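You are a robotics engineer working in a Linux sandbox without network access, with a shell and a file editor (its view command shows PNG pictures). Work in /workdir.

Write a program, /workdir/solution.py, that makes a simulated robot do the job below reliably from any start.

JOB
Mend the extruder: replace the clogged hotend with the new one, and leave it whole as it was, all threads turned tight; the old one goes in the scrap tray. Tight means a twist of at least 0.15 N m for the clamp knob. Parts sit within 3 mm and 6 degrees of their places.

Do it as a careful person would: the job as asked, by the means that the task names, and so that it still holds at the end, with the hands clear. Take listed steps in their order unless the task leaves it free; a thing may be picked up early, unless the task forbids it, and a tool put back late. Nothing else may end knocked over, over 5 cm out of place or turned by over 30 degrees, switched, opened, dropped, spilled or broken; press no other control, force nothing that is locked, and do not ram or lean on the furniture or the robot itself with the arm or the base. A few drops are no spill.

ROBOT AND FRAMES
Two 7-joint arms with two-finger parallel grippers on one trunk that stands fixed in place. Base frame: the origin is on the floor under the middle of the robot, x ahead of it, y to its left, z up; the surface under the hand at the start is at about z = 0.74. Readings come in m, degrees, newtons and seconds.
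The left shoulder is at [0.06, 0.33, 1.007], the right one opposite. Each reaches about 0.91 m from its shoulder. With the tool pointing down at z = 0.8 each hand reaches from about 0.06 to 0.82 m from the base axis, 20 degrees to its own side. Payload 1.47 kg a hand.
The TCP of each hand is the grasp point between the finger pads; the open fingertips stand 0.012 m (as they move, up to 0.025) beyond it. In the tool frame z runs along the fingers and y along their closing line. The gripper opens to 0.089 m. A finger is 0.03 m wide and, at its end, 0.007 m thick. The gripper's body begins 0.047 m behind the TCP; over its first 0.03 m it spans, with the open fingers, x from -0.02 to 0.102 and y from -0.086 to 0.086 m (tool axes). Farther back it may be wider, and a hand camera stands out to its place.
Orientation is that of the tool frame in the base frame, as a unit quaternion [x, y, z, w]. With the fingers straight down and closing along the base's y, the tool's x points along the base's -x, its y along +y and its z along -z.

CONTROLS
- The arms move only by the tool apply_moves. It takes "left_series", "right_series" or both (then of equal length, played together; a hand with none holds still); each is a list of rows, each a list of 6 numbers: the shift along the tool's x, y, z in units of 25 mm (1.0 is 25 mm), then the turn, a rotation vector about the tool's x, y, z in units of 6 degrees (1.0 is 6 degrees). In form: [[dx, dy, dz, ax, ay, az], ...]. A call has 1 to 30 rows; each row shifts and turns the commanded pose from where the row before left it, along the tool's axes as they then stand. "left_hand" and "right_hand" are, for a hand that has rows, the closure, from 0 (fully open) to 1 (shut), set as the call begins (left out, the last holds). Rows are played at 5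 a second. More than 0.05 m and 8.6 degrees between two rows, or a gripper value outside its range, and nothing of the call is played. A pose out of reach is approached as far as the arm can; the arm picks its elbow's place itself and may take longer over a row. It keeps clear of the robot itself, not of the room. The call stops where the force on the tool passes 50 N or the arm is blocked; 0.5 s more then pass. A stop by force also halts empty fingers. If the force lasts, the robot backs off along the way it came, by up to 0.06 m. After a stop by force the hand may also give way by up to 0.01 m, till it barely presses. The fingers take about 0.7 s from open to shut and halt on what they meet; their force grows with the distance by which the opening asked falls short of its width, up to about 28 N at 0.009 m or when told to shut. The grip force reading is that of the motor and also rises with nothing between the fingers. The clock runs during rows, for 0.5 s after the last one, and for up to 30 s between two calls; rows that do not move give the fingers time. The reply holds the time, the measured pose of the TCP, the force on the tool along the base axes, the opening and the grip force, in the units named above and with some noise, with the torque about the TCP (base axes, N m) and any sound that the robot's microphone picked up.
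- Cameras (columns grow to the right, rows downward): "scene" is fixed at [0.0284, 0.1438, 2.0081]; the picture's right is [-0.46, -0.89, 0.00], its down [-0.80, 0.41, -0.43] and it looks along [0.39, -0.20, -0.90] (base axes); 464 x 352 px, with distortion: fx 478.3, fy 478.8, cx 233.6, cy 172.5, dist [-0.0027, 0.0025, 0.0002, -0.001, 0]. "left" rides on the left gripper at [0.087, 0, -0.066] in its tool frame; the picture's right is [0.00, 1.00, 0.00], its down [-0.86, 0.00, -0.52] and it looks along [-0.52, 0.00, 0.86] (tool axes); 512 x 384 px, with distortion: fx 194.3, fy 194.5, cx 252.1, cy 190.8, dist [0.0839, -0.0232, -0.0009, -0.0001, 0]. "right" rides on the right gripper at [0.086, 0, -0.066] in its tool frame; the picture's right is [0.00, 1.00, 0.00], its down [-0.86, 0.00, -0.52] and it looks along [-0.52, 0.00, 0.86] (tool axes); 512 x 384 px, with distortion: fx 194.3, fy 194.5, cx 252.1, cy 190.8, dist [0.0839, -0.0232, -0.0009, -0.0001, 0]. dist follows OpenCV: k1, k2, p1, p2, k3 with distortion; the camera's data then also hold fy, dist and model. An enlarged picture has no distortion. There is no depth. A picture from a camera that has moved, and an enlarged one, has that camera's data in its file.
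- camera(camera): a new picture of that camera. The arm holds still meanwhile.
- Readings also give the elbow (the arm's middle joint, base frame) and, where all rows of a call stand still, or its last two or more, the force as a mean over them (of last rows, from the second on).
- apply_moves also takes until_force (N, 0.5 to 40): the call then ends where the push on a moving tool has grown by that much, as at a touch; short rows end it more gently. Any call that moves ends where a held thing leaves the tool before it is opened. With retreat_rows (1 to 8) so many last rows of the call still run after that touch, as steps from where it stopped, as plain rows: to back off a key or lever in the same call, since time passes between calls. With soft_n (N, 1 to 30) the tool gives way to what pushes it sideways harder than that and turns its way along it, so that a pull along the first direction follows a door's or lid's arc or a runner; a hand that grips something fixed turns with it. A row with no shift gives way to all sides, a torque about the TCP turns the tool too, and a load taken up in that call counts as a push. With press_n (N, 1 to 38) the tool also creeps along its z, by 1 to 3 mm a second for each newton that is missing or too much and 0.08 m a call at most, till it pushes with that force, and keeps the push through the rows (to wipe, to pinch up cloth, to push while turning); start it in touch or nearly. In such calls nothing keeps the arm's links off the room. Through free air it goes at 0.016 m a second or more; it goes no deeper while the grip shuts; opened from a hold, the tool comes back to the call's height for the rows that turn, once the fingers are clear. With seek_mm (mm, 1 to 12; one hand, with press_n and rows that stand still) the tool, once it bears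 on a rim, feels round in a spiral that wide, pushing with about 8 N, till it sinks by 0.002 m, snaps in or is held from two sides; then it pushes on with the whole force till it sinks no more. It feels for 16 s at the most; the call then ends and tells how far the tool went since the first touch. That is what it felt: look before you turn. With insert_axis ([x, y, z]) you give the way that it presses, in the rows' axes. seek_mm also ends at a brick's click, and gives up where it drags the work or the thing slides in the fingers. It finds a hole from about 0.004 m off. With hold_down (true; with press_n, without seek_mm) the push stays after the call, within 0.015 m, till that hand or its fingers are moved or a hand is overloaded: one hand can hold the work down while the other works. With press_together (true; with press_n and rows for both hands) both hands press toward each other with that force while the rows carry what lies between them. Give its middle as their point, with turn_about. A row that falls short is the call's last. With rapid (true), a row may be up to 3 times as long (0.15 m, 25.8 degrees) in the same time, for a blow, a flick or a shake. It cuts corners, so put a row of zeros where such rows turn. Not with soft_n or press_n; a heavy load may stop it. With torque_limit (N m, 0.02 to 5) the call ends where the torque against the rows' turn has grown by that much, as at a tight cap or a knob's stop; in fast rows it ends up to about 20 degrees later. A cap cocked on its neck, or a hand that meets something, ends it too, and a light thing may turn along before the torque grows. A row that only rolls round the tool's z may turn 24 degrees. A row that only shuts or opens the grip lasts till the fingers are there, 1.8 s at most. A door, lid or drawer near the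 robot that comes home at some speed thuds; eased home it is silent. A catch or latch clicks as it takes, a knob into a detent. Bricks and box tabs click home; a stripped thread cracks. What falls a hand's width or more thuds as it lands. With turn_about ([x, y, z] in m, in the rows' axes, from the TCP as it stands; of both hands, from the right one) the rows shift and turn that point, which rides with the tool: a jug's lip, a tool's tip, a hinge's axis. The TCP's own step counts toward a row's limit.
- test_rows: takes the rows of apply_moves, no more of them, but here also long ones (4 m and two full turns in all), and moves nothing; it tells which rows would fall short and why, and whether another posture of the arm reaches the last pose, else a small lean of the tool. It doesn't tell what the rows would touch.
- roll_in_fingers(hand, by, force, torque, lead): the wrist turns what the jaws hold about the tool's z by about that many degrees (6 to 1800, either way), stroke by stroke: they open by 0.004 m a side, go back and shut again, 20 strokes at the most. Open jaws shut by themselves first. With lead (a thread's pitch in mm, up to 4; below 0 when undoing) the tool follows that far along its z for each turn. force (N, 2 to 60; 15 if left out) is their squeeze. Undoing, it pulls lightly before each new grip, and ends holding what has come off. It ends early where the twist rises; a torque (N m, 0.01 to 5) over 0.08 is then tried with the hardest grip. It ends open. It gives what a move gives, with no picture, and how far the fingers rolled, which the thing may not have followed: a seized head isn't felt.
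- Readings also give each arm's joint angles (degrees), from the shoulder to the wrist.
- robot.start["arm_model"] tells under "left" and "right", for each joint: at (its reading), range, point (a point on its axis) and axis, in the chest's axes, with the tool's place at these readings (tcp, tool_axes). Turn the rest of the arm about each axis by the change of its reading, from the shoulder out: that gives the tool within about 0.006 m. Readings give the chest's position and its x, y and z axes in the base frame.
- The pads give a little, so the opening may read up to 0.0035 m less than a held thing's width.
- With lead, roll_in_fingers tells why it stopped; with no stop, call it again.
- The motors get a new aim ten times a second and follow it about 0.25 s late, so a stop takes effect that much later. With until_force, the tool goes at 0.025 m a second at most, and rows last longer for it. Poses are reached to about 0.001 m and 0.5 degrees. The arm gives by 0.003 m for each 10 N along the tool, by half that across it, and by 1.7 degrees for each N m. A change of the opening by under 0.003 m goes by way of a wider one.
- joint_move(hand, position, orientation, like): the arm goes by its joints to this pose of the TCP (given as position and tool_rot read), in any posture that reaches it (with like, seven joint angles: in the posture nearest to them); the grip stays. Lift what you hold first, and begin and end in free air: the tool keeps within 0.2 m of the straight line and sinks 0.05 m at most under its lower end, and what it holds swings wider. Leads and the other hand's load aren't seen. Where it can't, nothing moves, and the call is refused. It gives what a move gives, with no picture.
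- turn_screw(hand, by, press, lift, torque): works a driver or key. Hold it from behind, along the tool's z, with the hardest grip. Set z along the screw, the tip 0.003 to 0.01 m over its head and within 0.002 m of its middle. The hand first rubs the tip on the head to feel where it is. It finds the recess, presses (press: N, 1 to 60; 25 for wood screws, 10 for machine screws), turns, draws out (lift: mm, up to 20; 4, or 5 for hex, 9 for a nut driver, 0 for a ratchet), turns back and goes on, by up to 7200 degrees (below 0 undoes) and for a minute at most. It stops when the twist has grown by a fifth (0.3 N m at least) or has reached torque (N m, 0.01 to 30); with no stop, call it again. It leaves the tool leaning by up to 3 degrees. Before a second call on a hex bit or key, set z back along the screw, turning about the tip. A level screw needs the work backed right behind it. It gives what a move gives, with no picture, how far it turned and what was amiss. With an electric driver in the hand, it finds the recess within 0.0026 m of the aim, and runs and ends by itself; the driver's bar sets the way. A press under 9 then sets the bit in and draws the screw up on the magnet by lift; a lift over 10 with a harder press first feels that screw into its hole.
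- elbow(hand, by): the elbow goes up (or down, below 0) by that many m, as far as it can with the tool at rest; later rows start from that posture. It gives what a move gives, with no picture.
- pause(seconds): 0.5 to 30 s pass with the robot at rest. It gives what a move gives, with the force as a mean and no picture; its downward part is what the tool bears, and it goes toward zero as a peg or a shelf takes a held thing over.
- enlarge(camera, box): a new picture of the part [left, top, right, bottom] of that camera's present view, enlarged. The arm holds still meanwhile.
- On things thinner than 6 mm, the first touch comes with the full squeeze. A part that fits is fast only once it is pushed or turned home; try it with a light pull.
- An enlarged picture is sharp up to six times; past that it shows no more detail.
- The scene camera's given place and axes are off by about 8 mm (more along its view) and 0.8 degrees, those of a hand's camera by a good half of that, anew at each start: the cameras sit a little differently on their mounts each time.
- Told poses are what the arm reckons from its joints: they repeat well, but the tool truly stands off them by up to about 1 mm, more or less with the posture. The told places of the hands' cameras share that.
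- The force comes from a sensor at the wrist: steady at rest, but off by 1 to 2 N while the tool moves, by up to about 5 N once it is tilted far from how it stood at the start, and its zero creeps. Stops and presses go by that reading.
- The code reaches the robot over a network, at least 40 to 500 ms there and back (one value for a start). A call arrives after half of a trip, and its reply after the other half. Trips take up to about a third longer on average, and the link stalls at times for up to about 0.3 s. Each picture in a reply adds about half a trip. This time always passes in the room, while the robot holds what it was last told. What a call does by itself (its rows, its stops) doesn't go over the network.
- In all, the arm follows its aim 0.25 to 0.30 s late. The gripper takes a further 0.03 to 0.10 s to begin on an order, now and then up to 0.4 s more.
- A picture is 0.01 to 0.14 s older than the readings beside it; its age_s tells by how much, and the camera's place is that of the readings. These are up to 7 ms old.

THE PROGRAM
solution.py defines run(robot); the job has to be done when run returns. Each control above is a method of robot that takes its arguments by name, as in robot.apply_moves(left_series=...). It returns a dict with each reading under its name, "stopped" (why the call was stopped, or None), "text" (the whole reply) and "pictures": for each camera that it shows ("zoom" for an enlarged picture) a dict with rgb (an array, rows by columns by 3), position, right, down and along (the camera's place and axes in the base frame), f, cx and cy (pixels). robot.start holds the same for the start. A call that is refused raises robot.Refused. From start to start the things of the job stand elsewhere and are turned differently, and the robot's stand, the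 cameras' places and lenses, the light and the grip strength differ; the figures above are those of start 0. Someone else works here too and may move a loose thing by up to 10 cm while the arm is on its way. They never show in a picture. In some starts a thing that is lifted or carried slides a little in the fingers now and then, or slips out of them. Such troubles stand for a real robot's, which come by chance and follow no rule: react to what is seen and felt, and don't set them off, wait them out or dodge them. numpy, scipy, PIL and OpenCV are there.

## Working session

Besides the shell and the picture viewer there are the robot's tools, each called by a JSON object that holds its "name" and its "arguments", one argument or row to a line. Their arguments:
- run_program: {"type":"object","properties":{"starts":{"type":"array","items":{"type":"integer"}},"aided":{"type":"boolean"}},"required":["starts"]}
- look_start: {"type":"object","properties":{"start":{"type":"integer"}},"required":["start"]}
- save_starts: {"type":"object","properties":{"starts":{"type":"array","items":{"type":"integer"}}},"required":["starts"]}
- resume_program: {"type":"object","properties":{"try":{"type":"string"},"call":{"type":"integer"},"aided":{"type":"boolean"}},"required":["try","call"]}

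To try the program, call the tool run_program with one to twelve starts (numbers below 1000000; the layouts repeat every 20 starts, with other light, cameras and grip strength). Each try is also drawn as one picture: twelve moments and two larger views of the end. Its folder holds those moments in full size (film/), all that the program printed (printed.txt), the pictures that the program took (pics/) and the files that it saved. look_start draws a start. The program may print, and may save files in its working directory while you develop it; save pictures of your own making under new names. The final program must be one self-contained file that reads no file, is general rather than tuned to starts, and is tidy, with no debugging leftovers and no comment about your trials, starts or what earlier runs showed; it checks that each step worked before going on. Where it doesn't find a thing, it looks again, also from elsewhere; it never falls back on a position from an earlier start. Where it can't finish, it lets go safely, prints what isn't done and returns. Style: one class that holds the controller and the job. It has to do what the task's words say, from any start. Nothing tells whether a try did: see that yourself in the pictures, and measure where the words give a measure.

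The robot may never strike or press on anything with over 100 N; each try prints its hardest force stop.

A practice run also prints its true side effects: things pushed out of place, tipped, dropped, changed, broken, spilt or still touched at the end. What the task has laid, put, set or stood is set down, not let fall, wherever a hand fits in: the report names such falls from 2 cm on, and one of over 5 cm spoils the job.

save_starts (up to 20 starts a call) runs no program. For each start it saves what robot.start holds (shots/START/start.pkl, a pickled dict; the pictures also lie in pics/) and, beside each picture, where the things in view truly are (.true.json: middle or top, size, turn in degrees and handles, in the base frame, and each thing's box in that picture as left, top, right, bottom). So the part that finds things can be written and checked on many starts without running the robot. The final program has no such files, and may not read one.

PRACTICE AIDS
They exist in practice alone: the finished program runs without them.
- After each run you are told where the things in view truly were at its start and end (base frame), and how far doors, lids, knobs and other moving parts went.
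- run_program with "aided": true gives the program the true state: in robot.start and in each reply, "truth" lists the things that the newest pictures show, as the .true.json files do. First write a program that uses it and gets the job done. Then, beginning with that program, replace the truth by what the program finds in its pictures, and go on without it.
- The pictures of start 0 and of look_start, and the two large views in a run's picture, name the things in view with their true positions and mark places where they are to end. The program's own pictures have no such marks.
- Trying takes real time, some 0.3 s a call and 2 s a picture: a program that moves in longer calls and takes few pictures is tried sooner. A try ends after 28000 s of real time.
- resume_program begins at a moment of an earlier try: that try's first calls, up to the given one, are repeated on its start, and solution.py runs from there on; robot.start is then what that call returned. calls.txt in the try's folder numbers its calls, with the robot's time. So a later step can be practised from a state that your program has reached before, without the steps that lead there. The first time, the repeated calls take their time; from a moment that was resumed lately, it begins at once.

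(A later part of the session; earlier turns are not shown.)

View /workdir/dev/tmp.png

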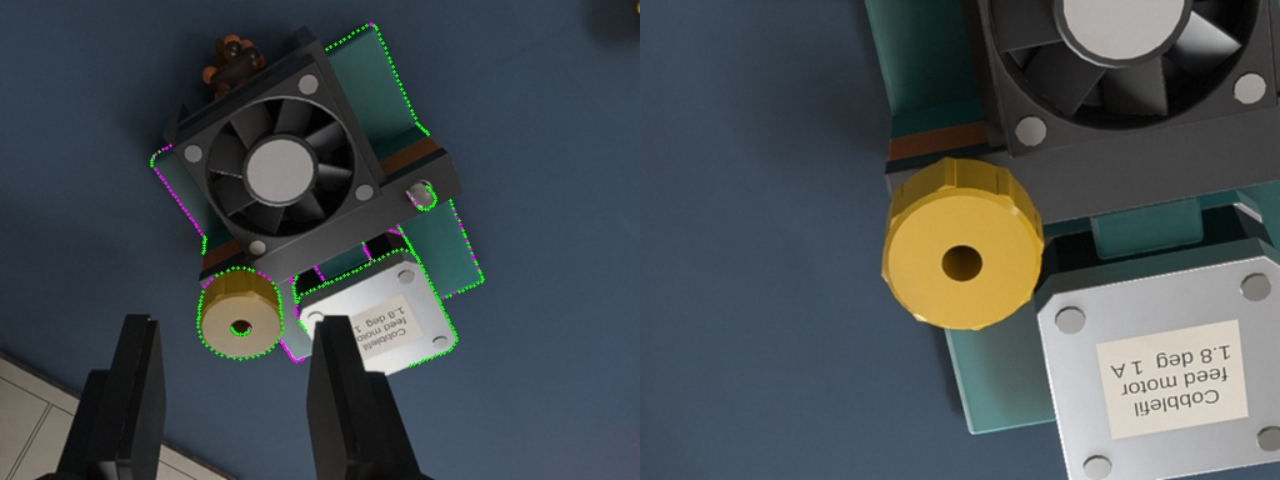

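```bash
cd /workdir/dev; wc -l p1_model.py p2_vision.py p3_motion.py p4_job.py; cat p1_model.py
```

```text
  218 p1_model.py
  342 p2_vision.py
  187 p3_motion.py
  413 p4_job.py
 1160 total
"""Swap the extruder's clogged hotend for the new one.

The knobs, the fan shroud and the clamp come off and are set aside, the old hotend goes in the scrap tray,
and everything goes back together round the new one. Things are found by fitting simple solid models to
the hand cameras' pictures. Poses are 4 x 4 matrices in metres; the models are drawn in millimetres.
"""
from types import SimpleNamespace as Record

import cv2
import numpy as np
from numpy.linalg import inv, norm
from scipy import ndimage
from scipy.optimize import least_squares
from scipy.spatial.transform import Rotation

MM = 0.001
DEG = np.pi / 180
TABLE = 0.74
SHOULDER = {"left": np.array([0.06, 0.33]), "right": np.array([0.06, -0.33])}
REACH = 0.70                # from the shoulder, with the fingers pointing down
ROLL = (15, 303)            # the hand's yaw against the arm's bearing that the last joint allows
HOVER = TABLE + 0.098       # a height of the TCP at which the fingers pass over everything on the mat
LEAN = 0.45                 # the leaflet behind the work stands back by this much of the height
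ROW = np.array([25 * MM] * 3 + [6 * DEG] * 3)
GIVE = 0.55 * MM            # of the arm and the pads along the tool, for each newton
WIDEST = 0.0888             # the fingers' full opening
FIRM = 12 * MM              # the fingers squeeze hardest when asked to shut this much more than they can
THREAD = 5.2 * MM           # how far a knob rises on its stud before it is free
TIGHT = 0.15                # N m that a knob has to bear
BEAR = 14                   # N on a knob: enough to keep the extruder from turning along, yet the fingers hold
FIN = 3.2                   # mm from one of the hotend's fins to the next
CELL, MAP_CORNER, MAP_SIZE = 0.005, np.array([0.1, -0.9]), (190, 300)

# Each material's usual tone (red against blue, green against both, lightness) and its spread.
MATERIALS = {
    "mat": ((-0.33, 0.00, 2.78), (0.06, 0.035, 0.22)),
    "teal": ((-0.49, 0.25, 2.65), (0.14, 0.075, 0.28)),
    "orange": ((0.80, 0.03, 2.72), (0.20, 0.08, 0.32)),
    "yellow": ((0.88, 0.36, 2.97), (0.24, 0.11, 0.25)),
    "red": ((0.68, -0.38, 2.72), (0.24, 0.10, 0.30)),
    "black": ((-0.07, 0.00, 2.30), (0.09, 0.05, 0.28)),
    "steel": ((-0.05, -0.01, 3.10), (0.09, 0.04, 0.32)),
    "grey": ((-0.02, -0.01, 2.80), (0.13, 0.05, 0.50)),
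    "tarnish": ((0.13, -0.02, 2.85), (0.10, 0.06, 0.28)),
    "shade": ((-0.05, 0.00, 2.55), (0.14, 0.06, 0.38)),
    "burnt": ((0.30, -0.03, 2.25), (0.28, 0.08, 0.30)),
    "hole": ((0.90, 0.10, 2.25), (0.40, 0.30, 0.30)),
    "hand": ((-0.05, 0.00, 2.20), (0.10, 0.05, 0.30)),
}
MATERIAL = {name: i for i, name in enumerate(MATERIALS)}
TONES, SPREADS = np.array(list(MATERIALS.values()), np.float32).transpose(1, 0, 2)
TO_TONE = np.array([[0.707, 0, -0.707], [-0.408, 0.816, -0.408], [0.2, 0.2, 0.2]], np.float32)
MAT_RGB = np.array([70, 92, 120])
CELLS = np.indices(MAP_SIZE).reshape(2, -1).T * CELL + MAP_CORNER
GRIPPER = MM * np.array([(x, y * side, -47) for x, y in ((105, 30), (30, 86), (-25, 86)) for side in (-1, 1)])


def pose(place=(0, 0, 0), turn=(0, 0, 0)):
    """A pose from a place and a rotation vector or matrix."""
    T = np.eye(4)
    T[:3, :3] = turn if np.ndim(turn) == 2 else Rotation.from_rotvec(turn).as_matrix()
    T[:3, 3] = place
    return T


def offset(T):
    """The six numbers of a pose: its place and its rotation vector."""
    return np.r_[T[:3, 3], Rotation.from_matrix(T[:3, :3]).as_rotvec()]


def apply(T, points):
    return np.asarray(points) @ T[:3, :3].T + T[:3, 3]


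def raised(T, by):
    return pose((0, 0, by)) @ T


def spin(degrees):
    return pose(turn=(0, 0, degrees * DEG))


def downward(place, yaw):
    """The tool with its fingers straight down; at yaw 0 its camera is on the robot's side."""
    return pose(place) @ spin(yaw) @ np.diag([-1.0, 1, -1, 1])


def heading(T):
    """The tool's yaw in degrees."""
    return np.degrees(np.arctan2(-T[1, 0], -T[0, 0]))


def bearing(hand, place):
    x, y = place[:2] - SHOULDER[hand]
    return np.degrees(np.arctan2(y, x))


def roll(hand, T):
    return (heading(T) - bearing(hand, T[:3, 3])) % 360


def wrapped(degrees):
    return (degrees + 180) % 360 - 180


def fingertip(gap):
    """How far the fingertips stand beyond the TCP at this opening."""
    return np.sqrt(0.055 ** 2 - (gap / 2 - 0.009) ** 2) - 0.0296


def box(x, y, z, material, ends=None, cut=0):
    """An upright box, with its four upright edges cut off by `cut`."""
    (a, b), (c, d) = sorted(x), sorted(y)
    outline = [(a + cut, c), (b - cut, c), (b, c + cut), (b, d - cut), (b - cut, d), (a + cut, d), (a, d - cut),
               (a, c + cut)]
    return np.array(outline if cut else outline[::2], float), z, material, ends or material, False


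def disc(x, y, radius, z, material):
    """An upright cylinder."""
    angle = np.arange(20) * np.pi / 10
    return np.c_[np.cos(angle), np.sin(angle)] * radius * 1.008 + (x, y), z, material, material, True


def model(solids, frame=np.eye(4)):
    """Convex solids as the planes of their faces and points along their edges."""
    planes, materials, first, samples = [], [], [], []
    for outline, (low, high), side, ends, smooth in solids:
        k, n = len(planes), len(outline)
        first.append(k)
        materials += [MATERIAL[side]] * n + [MATERIAL[ends]] * 2
        for i, (p, q) in enumerate(zip(outline, np.roll(outline, -1, axis=0))):
            out = np.array([q[1] - p[1], p[0] - q[0]]) / norm(q - p)
            planes.append((*out, 0, out @ p))
            edges = [((*p, high), (*q, high), n + 1, False)]
            if high - low > 1:
                edges += [((*p, low), (*q, low), n, False), ((*p, low), (*p, high), (i - 1) % n, smooth)]
            for a, b, other, outline_only in edges:
                along = np.subtract(b, a)
                count = max(1, round(norm(along) / 1.5))
                samples += [(*(a + along * (j + 0.5) / count), *along / norm(along), k + i, k + other, outline_only)
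                            for j in range(count)]
        planes += [(0, 0, -1, -low), (0, 0, 1, high)]
    planes, samples = np.array(planes, float), np.array(samples)
    normals, points = planes[:, :3] @ frame[:3, :3].T, apply(frame, samples[:, :3] * MM)
    middle = (points.min(0) + points.max(0)) / 2
    return Record(normals=normals, depths=planes[:, 3] * MM + normals @ frame[:3, 3], materials=np.array(materials),
                  first=first, solid=np.searchsorted(first, np.arange(len(planes)), "right") - 1,
                  points=points, tangents=samples[:, 3:6] @ frame[:3, :3].T,
                  faces=samples[:, 6:8].astype(int), outline_only=samples[:, 8] > 0, middle=middle,
                  radius=norm(points - middle, axis=1).max() + MM, rough=None)


def hotend(metal, sock):
    """The hotend, and with it a rough model without fins, which a fit cannot get one fin wrong."""
    frame = pose((0, 0, 19 * MM), np.array([[0, 0, 1], [1, 0, 0], [0, 1, 0]]))
    solids = [disc(0, 0, 8, (3, 6.5), metal), disc(0, 0, 6, (-3, 3), metal), disc(0, 0, 8, (-7, -3), metal),
              disc(0, 0, 4.8, (-36, -7), "shade"), disc(0, 0, 1.9, (-42, -36), "steel"),
              disc(0, 0, 8, (-55, -41.5), sock)]
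    fins = [box((-11, 11), (-11, 11), (-9.85 - FIN * i, -8.3 - FIN * i), metal, "shade") for i in range(9)]
    rough = [(outline, z, *[sock if side == sock else "grey"] * 2, smooth) for outline, z, side, _, smooth in solids]
    shape = model(solids + fins, frame)
    shape.rough = model(rough + [box((-11, 11), (-11, 11), (-35.45, -8.3), "grey")], frame)
    return shape


def fingers(gap):
    """The fingers in the tool's frame, drawn generously: all that they may hide."""
    inner, tip = gap / 2 / MM, fingertip(gap) / MM
    return model([solid for s in (-1, 1) for solid in (
        box((-16.5, 16.5), (s * (inner - 0.8), s * (inner + 8.5)), (tip - 60, tip + 1.5), "hand"),
        box((-16.5, 16.5), (s * inner, s * (inner + 15)), (tip - 60, tip - 16), "hand"),
        box((-22, 22), (s * (inner - 2), s * 90), (-70, tip - 42), "hand"))])


def part(shape, colour, patch, grip=None, width=0, opening=0, seat=0, turns=360):
    """`colour` marks the part out, in a patch of about so many mm2. It is gripped along its y, `width` wide,
    with the fingertips at `grip` (x, z). It looks the same when turned by `turns` degrees."""
    hold = grip and downward((grip[0] * MM, 0, grip[1] * MM + fingertip(width * MM)), 180)
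    return Record(shape=shape, colour=MATERIAL[colour], patch=patch * MM ** 2, hold=hold, width=width * MM,
                  opening=min(opening * MM, WIDEST), seat=pose((0, seat * MM, 0)), turns=turns)


# All of the extruder's parts are drawn where they sit in it: the origin is on the table midway between
# the studs, and x points to the motor.
BODY = model([box((-39, 63.7), (-39.9, 39.9), (0.3, 8), "teal"), box((8, 20), (-8, 8), (8, 29), "teal"),
              box((20, 62), (-21, 21), (8.4, 14), "steel", cut=3.5),
              box((20.1, 61.9), (-20.9, 20.9), (14, 28.5), "black", cut=4.5),
              box((20, 62), (-21, 21), (28.5, 35), "steel", cut=3.5),
              *(box((-6, 6), (9 * s, 39.9 * s), (8, 19), "teal") for s in (-1, 1)),
              *(disc(0, 29 * s, 2.5, (19, 42.2), "steel") for s in (-1, 1))])
CLAMP = model([box((-6, 6), (-9.3, 9.3), (27.6, 31), "orange"),
               *(box((-6, 6), (9.3 * s, 39.9 * s), (19.1, 31), "orange") for s in (-1, 1)),
               *(disc(0, 29 * s, 3.15, (31, 31.02), "hole") for s in (-1, 1))])
SHROUD = model([box((-6.75, 6.75), (-39.9, 39.9), (31.2, 36), "black"), box((-50.1, -6), (-23, 23), (31, 34), "black"),
                box((-48.4, -8.6), (-20, 20), (34, 44), "black"), disc(-28.5, 0, 8.55, (44, 44.1), "steel"),
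                *(box((-50.1, -7), (19.8 * s, 23 * s), (8, 31), "black") for s in (-1, 1)),
                *(disc(x, y, 2.2, (44, 44.7), "steel") for x in (-12.5, -44.5) for y in (-16, 16))])
KNOB = model([disc(0, 0, 5.5, (36, 46), "yellow"), disc(0, 0, 11.45, (46, 57.6), "yellow"),
              disc(0, 0, 2.35, (57.6, 57.8), "hole")])
TRAY = model([box((-65, 65), (-55, 55), (0, 4), "red", cut=4),
              *(box((62 * s, 65 * s), (-51, 51), (4, 28), "red") for s in (-1, 1)),
              *(box((-61, 61), (52 * s, 55 * s), (4, 28), "red") for s in (-1, 1))])
PARTS = {
    "body": part(BODY, "teal", 3000, (-33, 23), 46, 62),
    "tray": part(TRAY, "red", 16000, turns=180),
    "old hotend": part(hotend("tarnish", "burnt"), "tarnish", 700, (-25.5, 15), 22, 36),
    "new hotend": part(hotend("steel", "red"), "red", 250, (-25.5, 15), 22, 36),
    "clamp": part(CLAMP, "orange", 1100, (0, 21), 80, 89, turns=180),
    "shroud": part(SHROUD, "black", 3000, (-28.5, 23), 46, 62),
    "left knob": part(KNOB, "yellow", 550, (0, 47.5), 23, 35, seat=29, turns=0),
    "right knob": part(KNOB, "yellow", 550, (0, 47.5), 23, 35, seat=-29, turns=0),
}
KNOBS = ("left knob", "right knob")
STEPS = ([(name, "aside") for name in (*KNOBS, "shroud", "clamp")] + [("old hotend", "tray")]
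         + [(name, "seat") for name in ("new hotend", "clamp", "shroud", *KNOBS)])
GOALS = {"aside": "taken off", "tray": "put in the scrap tray", "seat": "fitted"}
```

```bash
cd /workdir/dev; cat p2_vision.py
```

```text
class Mender:
    """The controller and the job."""

    def __init__(self, robot):
        self.robot = robot
        self.reply = robot.start
        self.aim = {hand: self.tool(hand) for hand in SHOULDER}
        self.checks = dict.fromkeys(SHOULDER, 3)    # of the aim against the readings, since the last stop
        self.home = dict(self.aim)
        self.busy = set(SHOULDER)
        self.gain, self.mount, self.error = {}, {}, {}
        self.calibrated = set()
        self.places = {}            # name: (what carries it: None, "body" or a hand; its pose in that frame)
        self.mat = np.zeros(MAP_SIZE, bool)
        self.worker = "right"
        self.tight = set()

    def call(self, control, **arguments):
        """Use one of the robot's controls, and keep the newest readings."""
        self.reply = {**self.reply, **getattr(self.robot, control)(**arguments)}
        return self.reply

    # ---------------------------------------------------------------- where things are

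    def tool(self, hand):
        return pose(self.reply[hand + "_position"], Rotation.from_quat(self.reply[hand + "_tool_rot"]).as_matrix())

    def frame(self, carrier):
        return np.eye(4) if carrier is None else self.tool(carrier) if carrier in SHOULDER else self.where(carrier)

    def where(self, name):
        carrier, T = self.places[name]
        return self.frame(carrier) @ T

    def note(self, name, T, carrier=None):
        self.places[name] = carrier, inv(self.frame(carrier)) @ T

    def middle(self, name):
        return apply(self.where(name), PARTS[name].shape.middle)

    def outline(self, name):
        return apply(self.where(name), PARTS[name].shape.points)

    def with_parts(self, name):
        """The thing and what is fitted to it, as models with their poses in its frame."""
        return [(PARTS[name].shape, np.eye(4))] + [
            (PARTS[other].shape, T) for other, (carrier, T) in self.places.items() if carrier == name]

    def surroundings(self, name, view):
        """All else that the view may show."""
        return view.fingers + [(PARTS[other].shape, self.where(other)) for other, (carrier, _) in self.places.items()
                               if name not in (other, carrier)]

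    def in_tray(self, points):
        return "tray" in self.places and (abs(apply(inv(self.where("tray")), points)[:, :2]) < (0.064, 0.054)).all()

    def resting(self, name, T):
        """The pose T, moved up or down so that the thing stands on the mat or on the tray's floor."""
        points = apply(T, PARTS[name].shape.points)
        ground = TABLE + 4 * MM * (name not in ("tray", "body") and self.in_tray(points.mean(0)[None]))
        return raised(T, ground - points[:, 2].min())

    # ---------------------------------------------------------------- pictures

    def view_from(self, hand, picture):
        """A picture made ready for fitting: no distortion, no colour cast, the camera's error taken out."""
        rgb, f, centre = picture["rgb"], picture["f"], np.array([picture["cx"], picture["cy"]])
        if picture.get("dist") is not None:
            lens, plain = (np.array([[f, 0, centre[0]], [0, fy, centre[1]], [0, 0, 1]]) for fy in (picture["fy"], f))
            rgb = cv2.undistort(rgb, lens, np.array(picture["dist"]), None, plain)
        axes = np.c_[picture["right"], picture["down"], picture["along"]]
        told = pose(picture["position"], Rotation.from_matrix(axes).as_matrix())
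        if hand not in self.gain:
            pixels = rgb.reshape(-1, 3).astype(float)
            red, green, blue = pixels.T
            bluish = (blue > 1.25 * red) & (blue > 1.08 * green) & (blue > 40) & (blue < 200)
            self.gain[hand] = MAT_RGB / np.median(pixels[bluish], axis=0) if bluish.any() else np.ones(3)
            self.mount[hand] = Record(T=inv(self.tool(hand)) @ told, f=f, centre=centre, size=rgb.shape[1::-1])
            self.error[hand] = np.eye(4)
        tone = np.log((rgb * self.gain[hand]).astype(np.float32) + 12) @ TO_TONE.T
        return Record(hand=hand, told=told, T=told @ self.error[hand], f=f, centre=centre, tone=tone, blurred={},
                      size=rgb.shape[1::-1], fingers=[(fingers(self.reply[hand + "_finger_gap"]), self.tool(hand))])

    def look(self, hand, point, span):
        """An enlarged view that shows `span` to each side of the point."""
        mount = self.mount[hand]
        x, y, z = apply(inv(self.tool(hand) @ mount.T @ self.error[hand]), point)
        size = np.array(mount.size)
        half = size / 2 * np.clip(span * mount.f / max(z, 0.02) / (size[1] / 2), 1 / 6, 1)
        at = np.clip(np.array([x, y]) / max(z, 0.02) * mount.f + mount.centre, half, size - half)
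        self.call("enlarge", camera=hand, box=[int(round(edge)) for edge in (*(at - half), *(at + half))])
        self.check_aim(hand)
        return self.view_from(hand, self.reply["pictures"]["zoom"])

    def look_round(self, hand):
        """The camera's whole view; it also adds to the map of the mat."""
        return self.chart(self.view_from(hand, self.call("camera", camera=hand)["pictures"][hand]))

    def chart(self, view):
        pixels, depth = self.project(view, np.c_[CELLS, np.full(len(CELLS), TABLE)])
        shown = np.flatnonzero(self.inside(view, pixels) & (depth > 0.05) & (depth < 0.7))
        u, v = np.round(pixels[shown]).astype(int).T
        self.mat.flat[shown[self.likeness(self.blur(view, 1.0)[v, u], MATERIAL["mat"]) > 0.55]] = True
        return view

    @staticmethod
    def project(view, points):
        P = apply(inv(view.T), points)
        return P[..., :2] / np.maximum(P[..., 2:], 1e-3) * view.f + view.centre, P[..., 2]

    @staticmethod
    def inside(view, pixels):
        return ((pixels > 4) & (pixels < np.subtract(view.size, 5))).all(-1)

    @staticmethod
    def rays(view, pixels):
        return np.c_[(pixels - view.centre) / view.f, np.ones(len(pixels))] @ view.T[:3, :3].T

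    @staticmethod
    def blur(view, by):
        by = round(by * 4) / 4
        if by not in view.blurred:
            view.blurred[by] = cv2.GaussianBlur(view.tone, (0, 0), by)
        return view.blurred[by]

    @staticmethod
    def likeness(tone, material):
        """From 0 to 1: how well a tone suits the material."""
        return 1 / (1 + ((((tone - TONES[material]) / SPREADS[material]) ** 2).sum(-1) / 6) ** 2)

    def cast(self, view, things, pixels):
        """What these pixels would show: the depth, the material, and which of the things it is (-1: none)."""
        rays = self.rays(view, pixels)
        depth, material, which = np.full(len(rays), np.inf), np.zeros(len(rays), int), np.full(len(rays), -1)
        units = rays / norm(rays, axis=1)[:, None]
        for i, (shape, T) in enumerate(things):
            middle = apply(T, shape.middle) - view.T[:3, 3]
            near = np.flatnonzero(middle @ middle - (units @ middle) ** 2 < shape.radius ** 2)
            if not len(near):
                continue
            slope = rays[near] @ T[:3, :3] @ shape.normals.T + 1e-12
            reach = (shape.depths - shape.normals @ apply(inv(T), view.T[:3, 3])) / slope
            entries = np.where(slope < 0, reach, -np.inf)
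            enter = np.maximum.reduceat(entries, shape.first, axis=1)
            leave = np.minimum.reduceat(np.where(slope > 0, reach, np.inf), shape.first, axis=1)
            hits = np.where((enter < leave) & (enter > 0), enter, np.inf)
            front = hits.min(1) < depth[near]
            face = np.where(shape.solid == hits[front].argmin(1)[:, None], entries[front], -np.inf).argmax(1)
            depth[near[front]], material[near[front]], which[near[front]] = hits[front].min(1), shape.materials[face], i
        return depth, material, which

    def drawn(self, view, things, others=(), count=30):
        """A grid of pixels over the things: those that show them, their materials, and the area of each."""
        corners, depth = self.project(view, np.vstack([apply(T, shape.points[::5]) for shape, T in things]))
        low, high = corners.min(0), corners.max(0)
        step = np.sqrt(np.prod(high - low + 1)) / count
        pixels = np.mgrid[low[0]:high[0]:step, low[1]:high[1]:step].reshape(2, -1).T
        _, material, which = self.cast(view, [*things, *others], pixels)
        own = (which >= 0) & (which < len(things))
        return pixels[own], material[own], (step * depth.mean() / view.f) ** 2

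    def edges(self, view, things, others, reach):
        """Points on the things' visible edges, each with how far the picture's edge lies from it."""
        P, along = [], []
        for shape, T in things:
            facing = (shape.normals @ apply(inv(T), view.T[:3, 3]) > shape.depths)[shape.faces]
            used = np.where(shape.outline_only, facing[:, 0] != facing[:, 1], facing.any(1))
            P.append(apply(T, shape.points[used]))
            along.append(shape.tangents[used] @ T[:3, :3].T)
        P, along = np.vstack(P), np.vstack(along)
        pixels, depth = self.project(view, P)
        across = (self.project(view, P + along * 1e-4)[0] - pixels)[:, ::-1] * (1, -1)
        across /= norm(across, axis=1)[:, None] + 1e-12
        aside = across * (0.03 * MM * view.f / np.maximum(depth, 0.02))[:, None]
        nearest, material, which = (a.reshape(2, -1) for a in self.cast(
            view, [*things, *others], np.vstack([pixels + aside, pixels - aside])))
        shown = (self.inside(view, pixels) & (depth > 0.02) & (nearest.min(0) > depth - 1.5 * MM)
                 & ((which >= 0) & (which < len(things))).any(0) & (material[0] != material[1])
                 & (material != MATERIAL["hand"]).all(0))
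        if shown.sum() < 15:
            return None
        P, pixels, depth, across = P[shown], pixels[shown], depth[shown], across[shown]
        step = TONES[material[0, shown]] - TONES[material[1, shown]]
        size = norm(step, axis=1)
        span = max(2.5, reach * view.f / np.median(depth))
        blur = max(0.75, span / 8)
        ticks = np.arange(-12, 13) * span / 10
        at = (pixels[:, None] + ticks[:, None] * across[:, None]).astype(np.float32)
        profile = cv2.remap(self.blur(view, blur), at, None, cv2.INTER_LINEAR, borderMode=cv2.BORDER_REPLICATE)
        profile = np.einsum("ntc,nc->nt", profile, step / size[:, None])
        rise = (profile[:, 2:] - profile[:, :-2]) / (span / 5) * 2.5 * np.hypot(blur, 1)
        peak = (rise[:, 1:-1] >= rise[:, 2:]) & (rise[:, 1:-1] >= rise[:, :-2])
        merit = peak * np.tanh(1.5 * rise[:, 1:-1] / size[:, None]) * np.exp(-0.85 * (ticks[2:-2] / span) ** 2)
        best = merit.argmax(1)
        before, top, after = (rise[np.arange(len(best)), best + k] for k in range(3))
        between = np.clip((before - after) / np.minimum(2 * (before - 2 * top + after), -1e-9), -0.5, 0.5)
        strength = (merit.max(1) > 0) * np.clip((top - 0.04) / 0.15, 0, 1) * np.clip(3 * top / size, 0, 1)
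        normal = np.c_[across, -(across * (pixels - view.centre)).sum(1) / view.f] @ view.T[:3, :3].T
        return Record(points=P, normal=normal, strength=strength, pixel=np.median(depth) / view.f,
                      miss=(ticks[2:-2][best] + between * span / 10) * depth / view.f)

    def fit(self, name, view, guess, spread, axes=np.eye(3), reach=4 * MM, whole=False):
        """The pose near `guess` at which the thing's edges lie on the picture's, and how well they do (0 to 1).

        `spread` is how far it may be off, along and about `axes`, in mm and degrees. With `whole`, the parts
        fitted to it count as well.
        """
        group, others = self.with_parts(name), self.surroundings(name, view)
        own = len(group) if whole else 1
        about = pose(apply(guess, PARTS[name].shape.middle), axes)
        stiffness = 1 / (np.array(spread) * ([MM] * 3 + [DEG] * 3)) ** 2

        def moved(change):
            return about @ pose(change[:3], change[3:]) @ inv(about) @ guess

        def settle(change, spans):
            for span in spans:
                things = [(shape.rough if span > MM and shape.rough else shape, moved(change) @ T) for shape, T in group]
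                edges = self.edges(view, things[:own], things[own:] + others, span)
                if edges is None:
                    return Record(T=guess, change=change, match=0, edge=0, cover=0)
                normal = edges.normal @ axes
                J = np.c_[normal, np.cross(apply(inv(about), edges.points) - change[:3], normal)]
                scale = max(span / 3, 0.6 * edges.pixel)
                weight = edges.strength / (1 + (edges.miss / scale) ** 2) / (2 * scale) ** 2
                known = J.T @ (J * weight[:, None])
                change = change + np.linalg.solve(known + np.diag(stiffness),
                                                  J.T @ (weight * edges.miss) - stiffness * change)
            edge = np.mean((np.abs(edges.miss) < max(0.5 * MM, edges.pixel)) & (edges.strength > 0.3))
            pixels, material, _ = self.drawn(view, things[:own], things[own:] + others)
            shown = self.inside(view, pixels)
            u, v = np.round(pixels[shown]).astype(int).T
            cover = self.likeness(view.tone[v, u], material[shown]).mean() if shown.sum() > 20 else 0
            return Record(T=moved(change), change=change, match=min(edge, cover + 0.1), edge=edge, cover=cover,
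                          about=about, known=known)

        fits = [settle(np.zeros(6), [*np.geomspace(reach, 1.2 * MM, 7), MM, MM, MM])]
        if PARTS[name].shape.rough and fits[0].match > 0.3:
            fin = np.r_[axes.T @ fits[0].T[:3, 0] * FIN * MM, 0, 0, 0]
            fits += [settle(fits[0].change + side * fin, [MM] * 4) for side in (-1, 1)]
        return max(fits, key=lambda fit: fit.edge + fit.cover)

    def on_table(self, hand):
        """How a thing that rests on the table may be off its guessed pose, as this camera sees it."""
        height, tilt = (0.4, 0.15) if hand in self.calibrated else (6, 0.7)
        return 10, 10, height, tilt, tilt, 15

    def evidence(self, name, view):
        """For each material and pixel: how much better it suits the picture than what is known to be there."""
        grid = np.mgrid[1:view.size[0]:3, 1:view.size[1]:3].T
        behind = self.cast(view, self.surroundings(name, view), grid.reshape(-1, 2))[1].reshape(grid.shape[:2])
        behind = cv2.resize(behind.astype(np.uint8), view.size, interpolation=cv2.INTER_NEAREST)
        explained = self.likeness(view.tone, behind) + 0.15
        hidden = cv2.dilate(np.uint8(behind == MATERIAL["hand"]), np.ones((5, 5))) > 0
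        return np.array([np.where(hidden, 0, self.likeness(view.tone, m) - explained) for m in range(len(MATERIALS))])

    def patches(self, name, view, evidence):
        """Places by the mat where the thing's colour shows, in a patch of about its size."""
        info = PARTS[name]
        mask = evidence[info.colour] > 0.3
        join = max(1, round(0.1 * info.shape.radius * view.f / (view.T[2, 3] - TABLE + 0.05)))
        labels = ndimage.label(cv2.dilate(np.uint8(mask), np.ones((2 * join + 1,) * 2)))[0]
        mat, found = self.likeness(self.blur(view, 1.0), MATERIAL["mat"]) > 0.55, []
        for label in np.flatnonzero(np.bincount(labels[mask], minlength=1) > 5):
            pixels = np.argwhere((labels == label) & mask)[:, ::-1]
            spot = self.on_level(view, pixels.mean(0), TABLE + 0.015)
            pixel = self.project(view, spot)[1] / view.f
            share = len(pixels) * pixel ** 2 / info.patch
            if pixel > 0 and 0.1 < share < 4 and 0.15 < spot[0] < 0.95 and abs(spot[1]) < 0.75:
                low, high = (np.maximum(bound, 0).astype(int) for bound in (
                    pixels.min(0) - 0.015 / pixel, pixels.max(0) + 0.015 / pixel))
                ground = mat[low[1]:high[1], low[0]:high[0]].mean()
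                found += [(abs(np.log(share)) - 2 * ground, spot)] if ground > 0.08 else []
        return [spot for _, spot in sorted(found, key=lambda patch: patch[0])[:4]]

    def search(self, name, view):
        """Look for the thing all over the view, lying in any way. Gives the best fit, or None."""
        info, evidence, fits = PARTS[name], self.evidence(name, view), []
        steps = np.mgrid[-6:7, -6:7].reshape(2, -1).T * info.shape.radius
        for spot in self.patches(name, view, evidence):
            centre, depth = self.project(view, spot)
            guesses = []
            for rest in self.rests(name):
                T = self.resting(name, pose(spot - apply(rest, info.shape.middle)) @ rest)
                things = [(shape.rough or shape, T @ fitted) for shape, fitted in self.with_parts(name)]
                pixels, material, area = self.drawn(view, things, count=22)
                marked = material == info.colour
                if not marked.any():
                    continue
                shift, weight = centre - pixels[marked].mean(0), area * (1 + marked / marked.mean())
                for fineness in (9, 45):
                    tried = shift + steps * view.f / depth / fineness
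                    u, v = np.clip(np.round(pixels + tried[:, None]), 0, np.subtract(view.size, 1)).astype(int).T
                    score = weight @ evidence[material[:, None], v, u]
                    shift = tried[score.argmax()]
                middle = apply(T, info.shape.middle)
                moved = self.on_level(view, self.project(view, middle)[0] + shift, middle[2])
                guesses.append((score.max(), pose(moved - middle) @ T))
            guesses.sort(key=lambda guess: -guess[0])
            fits += [self.fit(name, view, T, self.on_table(view.hand), reach=info.shape.radius / 12 + 2 * MM, whole=True)
                     for score, T in guesses[:4] if score > 0.7 * guesses[0][0] > 0]
        best = max(fits, key=lambda fit: fit.match, default=None)
        return best if best and best.match > 0.55 else None

    def on_level(self, view, pixel, height):
        ray = self.rays(view, pixel[None])[0]
        return view.T[:3, 3] + ray * (height - view.T[2, 3]) / min(ray[2], -1e-3)

    @staticmethod
    def rests(name):
        """The ways in which the thing may lie."""
        return [spin(yaw) for yaw in range(0, PARTS[name].turns or 1, 12)]

    def level(self, name, T):
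        """The pose of a thing that was seen on the table, with the camera's tilt and height error taken out."""
        up = T[2, :3]
        rest = max(self.rests(name), key=lambda rest: rest[2, :3] @ up)
        tilt = Rotation.align_vectors([[0, 0, 1]], [T[:3, :3] @ rest[2, :3]])[0].as_matrix()
        about = pose(apply(T, PARTS[name].shape.middle))
        return self.resting(name, about @ pose(turn=tilt) @ inv(about) @ T)

    def solve_camera(self, hand, sightings):
        """The camera's error on its mount that makes several views of the extruder agree."""
        start = self.where("body")
        roots = [np.linalg.cholesky(fit.known + 1e-6 * np.eye(6)).T for _, fit in sightings]

        def misfit(x):
            error, body = pose(x[:3], x[3:6]), start @ pose((*x[6:8], 0), (0, 0, x[8]))
            rows = [x[:3] / (5 * MM), x[3:6] / (0.5 * DEG)]
            for (view, fit), root in zip(sightings, roots):
                seen = view.T @ inv(view.told @ error) @ body
                rows.append(root @ offset(inv(fit.about) @ seen @ inv(fit.T) @ fit.about) / 2)
            return np.concatenate(rows)

        x = least_squares(misfit, np.zeros(9), x_scale=MM, loss="soft_l1").x
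        self.error[hand] = pose(x[:3], x[3:6])
        self.note("body", start @ pose((*x[6:8], 0), (0, 0, x[8])))
        pairs = [(apply(inv(view.T) @ fit.T, BODY.middle), apply(inv(view.told @ self.error[hand]), self.middle("body")))
                 for view, fit in sightings]
        return max(norm(np.cross(seen / norm(seen), solved)) for seen, solved in pairs)
```

```bash
cd /workdir/dev; cat p3_motion.py
```

```text
    # ---------------------------------------------------------------- moving

    def play(self, hand, poses, gap=None, **options):
        """Take the tool through the poses, a row for each. False if it was stopped on the way."""
        if gap is not None:
            options[hand + "_hand"] = float(np.clip(1 - gap / WIDEST, 0, 1))
        poses = [T for a, b in zip([self.aim[hand], *poses], poses) for T in self.straight(a, b, 0.048, 24)]
        rows = np.round([offset(inv(a) @ b) / ROW for a, b in zip([self.aim[hand], *poses], poses)], 6)
        if ((norm(rows[:, 3:], axis=1) > 1.4) & rows[:, :5].any(1)).any():
            options["rapid"] = True
        for first in range(0, len(rows), 30):
            options[hand + "_series"] = rows[first:first + 30].tolist()
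            if self.call("apply_moves", **options)["stopped"]:
                push = np.clip(self.reply[hand + "_wrist_force"][2], -5, 5)
                self.aim[hand], self.checks[hand] = raised(self.tool(hand), -push * GIVE), 0
                return False
        self.aim[hand] = poses[-1]
        return True

    def check_aim(self, hand):
        """A stop leaves the commanded pose unsure; in free air the readings tell it again."""
        self.checks[hand] += 1
        way = offset(inv(self.aim[hand]) @ self.tool(hand))
        share = 1 if norm(way[:3]) > 2 * MM else 1 / min(self.checks[hand], 4)
        self.aim[hand] = self.aim[hand] @ pose(way[:3] * share, way[3:] * share)

    def grip(self, hand, gap):
        """Move the fingers with the arm at rest. Gives the opening that they come to."""
        self.play(hand, [self.aim[hand]], gap)
        return self.reply[hand + "_finger_gap"]

    def feel(self, hand):
        """The upward force on the tool at rest."""
        return self.call("pause", seconds=0.5)[hand + "_mean force"][2]

    @staticmethod
    def straight(start, end, step, turn=8):
        """Poses along the straight way between two that differ little in their turn."""
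        way = offset(inv(start) @ end)
        count = int(np.ceil(max(1, norm(way[:3]) / step, norm(way[3:]) / (turn * DEG)) - 1e-4))
        return [start @ pose(*np.split(way * (i + 1) / count, 2)) for i in range(count)]

    def across(self, hand, start, end, step):
        """Poses along an eased way between two, with the wrist rolling the way round that its joint allows."""
        last_joint = self.reply[hand + "_joint angles"][6]
        near = (160 - last_joint if hand == "right" else 178 + last_joint) + bearing(hand, start[:3, 3])
        yaws = near + wrapped(heading(start) - near), roll(hand, end) + bearing(hand, end[:3, 3])
        a, b = (np.r_[T[:3, 3], yaw, offset(inv(downward(T[:3, 3], yaw)) @ T)[3:]] for T, yaw in zip((start, end), yaws))
        count = int(1 + 1.5 * max(norm((b - a)[:3]) / step, abs(b[3] - a[3]) / 22, norm((b - a)[4:]) / (8 * DEG)))
        poses = []
        for u in np.arange(1, count + 1) / count:
            share = u * u * (3 - 2 * u)
            now = a + (b - a) * share
            now[2] = a[2] + (b - a)[2] * (share ** 3 if b[2] < a[2] else 1 - (1 - share) ** 3)
            poses.append(downward(now[:3], now[3]) @ pose(turn=now[4:]))
        return poses

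    def load(self, hand):
        return next((name for name, (carrier, _) in self.places.items() if carrier == hand), None)

    def passing(self, hand, T):
        """The pose T, raised if need be so that the hand and its load pass over what lies below."""
        name, lowest = self.load(hand), HOVER
        if name:
            own = apply(T @ self.places[name][1], PARTS[name].shape.points)
            others = np.vstack([self.outline(other) for other in self.places if other != name])
            near = norm(others[:, :2] - own[:, :2].mean(0), axis=1) < PARTS[name].shape.radius + 0.03
            lowest = T[2, 3] - own[:, 2].min() + others[near, 2].max(initial=TABLE + 0.027) + 7 * MM
        return raised(T, max(0, lowest - T[2, 3]))

    def travel(self, hand, target, gap=None):
        """Go over everything on the way to a pose at or above the target. False if the hand's load fell."""
        self.make_way(hand)
        name, start, end = self.load(hand), self.passing(hand, self.aim[hand]), self.passing(hand, target)
        way = self.across(hand, start, end, 0.02 if name else 0.045)
        if name:
            heights = [self.passing(hand, raised(T, TABLE - T[2, 3]))[2, 3] for T in way]
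            heights = np.r_[start[2, 3], ndimage.maximum_filter1d(heights, 3), end[2, 3]]
            rows = np.arange(len(heights))
            heights = (heights - 8 * MM * abs(rows - rows[:, None])).max(1)
            way = [raised(T, height - T[2, 3]) for T, height in zip(way, heights[1:])]
            way += self.straight(way[-1], end, 0.01)[:-1]
        rise = self.straight(self.aim[hand], start, 0.02) + [start] if start[2, 3] > self.aim[hand][2, 3] + MM else []
        arrived = self.play(hand, rise + way + [end], gap)
        if name and not self.holds(hand, name):
            return False
        if not arrived or norm(self.tool(hand)[:3, 3] - end[:3, 3]) > 0.01:
            raise RuntimeError(f"the {hand} arm did not get where it had to go ({self.reply['stopped']})")
        return True

    def tuck_elbow(self, hand):
        """Swing the elbow in from the side, where it could meet the wall. The hand must be well up."""
        T, side, angles = self.aim[hand], 1 if hand == "right" else -1, self.reply[hand + "_joint angles"]
        like = np.array([bearing(hand, T[:3, 3]) + 60 * side, 30, -60 * side, angles[3], 30 * side, *angles[5:]])
        like[6] -= 20 * side
        if angles[1] < 0:
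            like[:3] = wrapped(like[0] + 180), -like[1], wrapped(like[2] + 180)
        self.call("joint_move", hand=hand, position=T[:3, 3].tolist(), like=like.tolist(),
                  orientation=Rotation.from_matrix(T[:3, :3]).as_quat().tolist())
        self.aim[hand], self.checks[hand] = self.tool(hand), 0

    def make_way(self, hand):
        """Take the other arm out of this one's way."""
        self.busy.add(hand)
        for other in self.busy - {hand}:
            y = self.home[other][1, 3]
            place = np.array([0.35, 0.42, 1.05] if other == "left" else [0.32, min(y, -0.27), 1.05])
            start = self.passing(other, self.aim[other])
            self.play(other, self.straight(self.aim[other], start, 0.02)
                      + self.across(other, start, downward(place, bearing(other, place) + 40), 0.045))
            self.busy.remove(other)

    def lower(self, hand, target, beyond=0, force=3):
        """Go down to the target, or a little beyond, until something is felt. Gives how far above it that was."""
        for _ in range(2):
            start, end = self.aim[hand], raised(target, -beyond)
            height = start[2, 3] - target[2, 3]
            over, slow = (raised(target, by) for by in (max(height - 3 * MM, 0), min(max(height - 3 * MM, 0), 4 * MM)))
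            way = self.straight(start, over, 5 * MM)
            way += self.straight(over, slow, 5 * MM) if height > 7.5 * MM else []
            way += self.straight(way[-1], end, 2 * MM if beyond else 4 * MM)
            if self.play(hand, way, until_force=force) or self.tool(hand)[2, 3] < target[2, 3] + MM:
                break
        return self.tool(hand)[2, 3] - target[2, 3]

    def holds(self, hand, name):
        """Whether the part is still between the fingers; if not, it is taken to lie below them."""
        if abs(self.reply[hand + "_finger_gap"] - PARTS[name].width) < 5 * MM:
            return True
        self.note(name, self.resting(name, self.where(name)))
        return False

    def release(self, hand, name, carrier=None):
        self.note(name, self.where(name), carrier)
        self.grip(hand, PARTS[name].opening)

    # ---------------------------------------------------------------- where the hands can go

    def margin(self):
        """For each cell of the map, how far it lies inside the open part of the mat."""
        clear = self.mat.copy()
        for name, (carrier, _) in self.places.items():
            if carrier is None:
                clear.flat[norm(CELLS - self.middle(name)[:2], axis=1) < 0.6 * PARTS[name].shape.radius] = True
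        clear = ndimage.distance_transform_edt(ndimage.distance_transform_edt(~clear) <= 6) > 6
        labels = ndimage.label(clear)[0]
        clear = ndimage.binary_fill_holes(labels == np.bincount(labels[clear]).argmax())
        return (ndimage.distance_transform_edt(clear) - ndimage.distance_transform_edt(~clear)) * CELL

    def room(self, T, margin):
        """How far the gripper's body stays from what stands round the mat."""
        points = apply(T, GRIPPER)
        inside = ndimage.map_coordinates(margin, ((points[:, :2] - MAP_CORNER) / CELL).T, order=1, mode="nearest")
        wall = CELLS[margin.ravel() > 0, 1].min()
        return min((inside + LEAN * (points[:, 2] - TABLE)).min(), points[:, 1].min() - wall)

    def finger_room(self, name, T):
        """How far the open fingers stay from other things when they go down to T."""
        others = [self.outline(other) for other, (carrier, _) in self.places.items() if name not in (other, carrier)]
        x, y, z = apply(inv(T), np.vstack(others)).T
        half = PARTS[name].opening / 2
        apart = np.hypot(np.maximum(abs(x) - 0.015, 0), np.maximum(abs(abs(y) - half - 5 * MM) - 5 * MM, 0))
        return apart[z < fingertip(2 * half)].min(initial=0.02)

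    @staticmethod
    def reaches(hand, T):
        return 0.2 < norm(T[:2, 3] - SHOULDER[hand]) < REACH and ROLL[0] <= roll(hand, T) <= ROLL[1]

    @staticmethod
    def over(hand, point, height, wrist):
        """The tool above a point, or as near as the arm gets, with the wrist at this roll."""
        way = point[:2] - SHOULDER[hand]
        limit = np.sqrt((REACH - 0.01) ** 2 - (height - TABLE - 0.02) ** 2)
        place = SHOULDER[hand] + way * np.clip(norm(way), 0.28, limit) / norm(way)
        return downward((*place, height), bearing(hand, place) + wrist)

    def free_spot(self, name, hands):
        """The nearest place on the mat where the part and these hands have room."""
        lack = np.maximum(0.12 - self.margin().ravel(), 0) / 3
        for other in set(self.places) - {name}:
            apart = norm(CELLS - self.middle(other)[:2], axis=1) - PARTS[other].shape.radius
            lack += np.maximum(PARTS[name].shape.radius + 0.03 - apart, 0)
        for hand in hands:
            out = norm(CELLS - SHOULDER[hand], axis=1)
            lack += np.maximum(out - (REACH - 0.05), 0) + np.maximum(0.3 - out, 0)
        return CELLS[(norm(CELLS - self.middle(name)[:2], axis=1) + 30 * lack).argmin()]
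```

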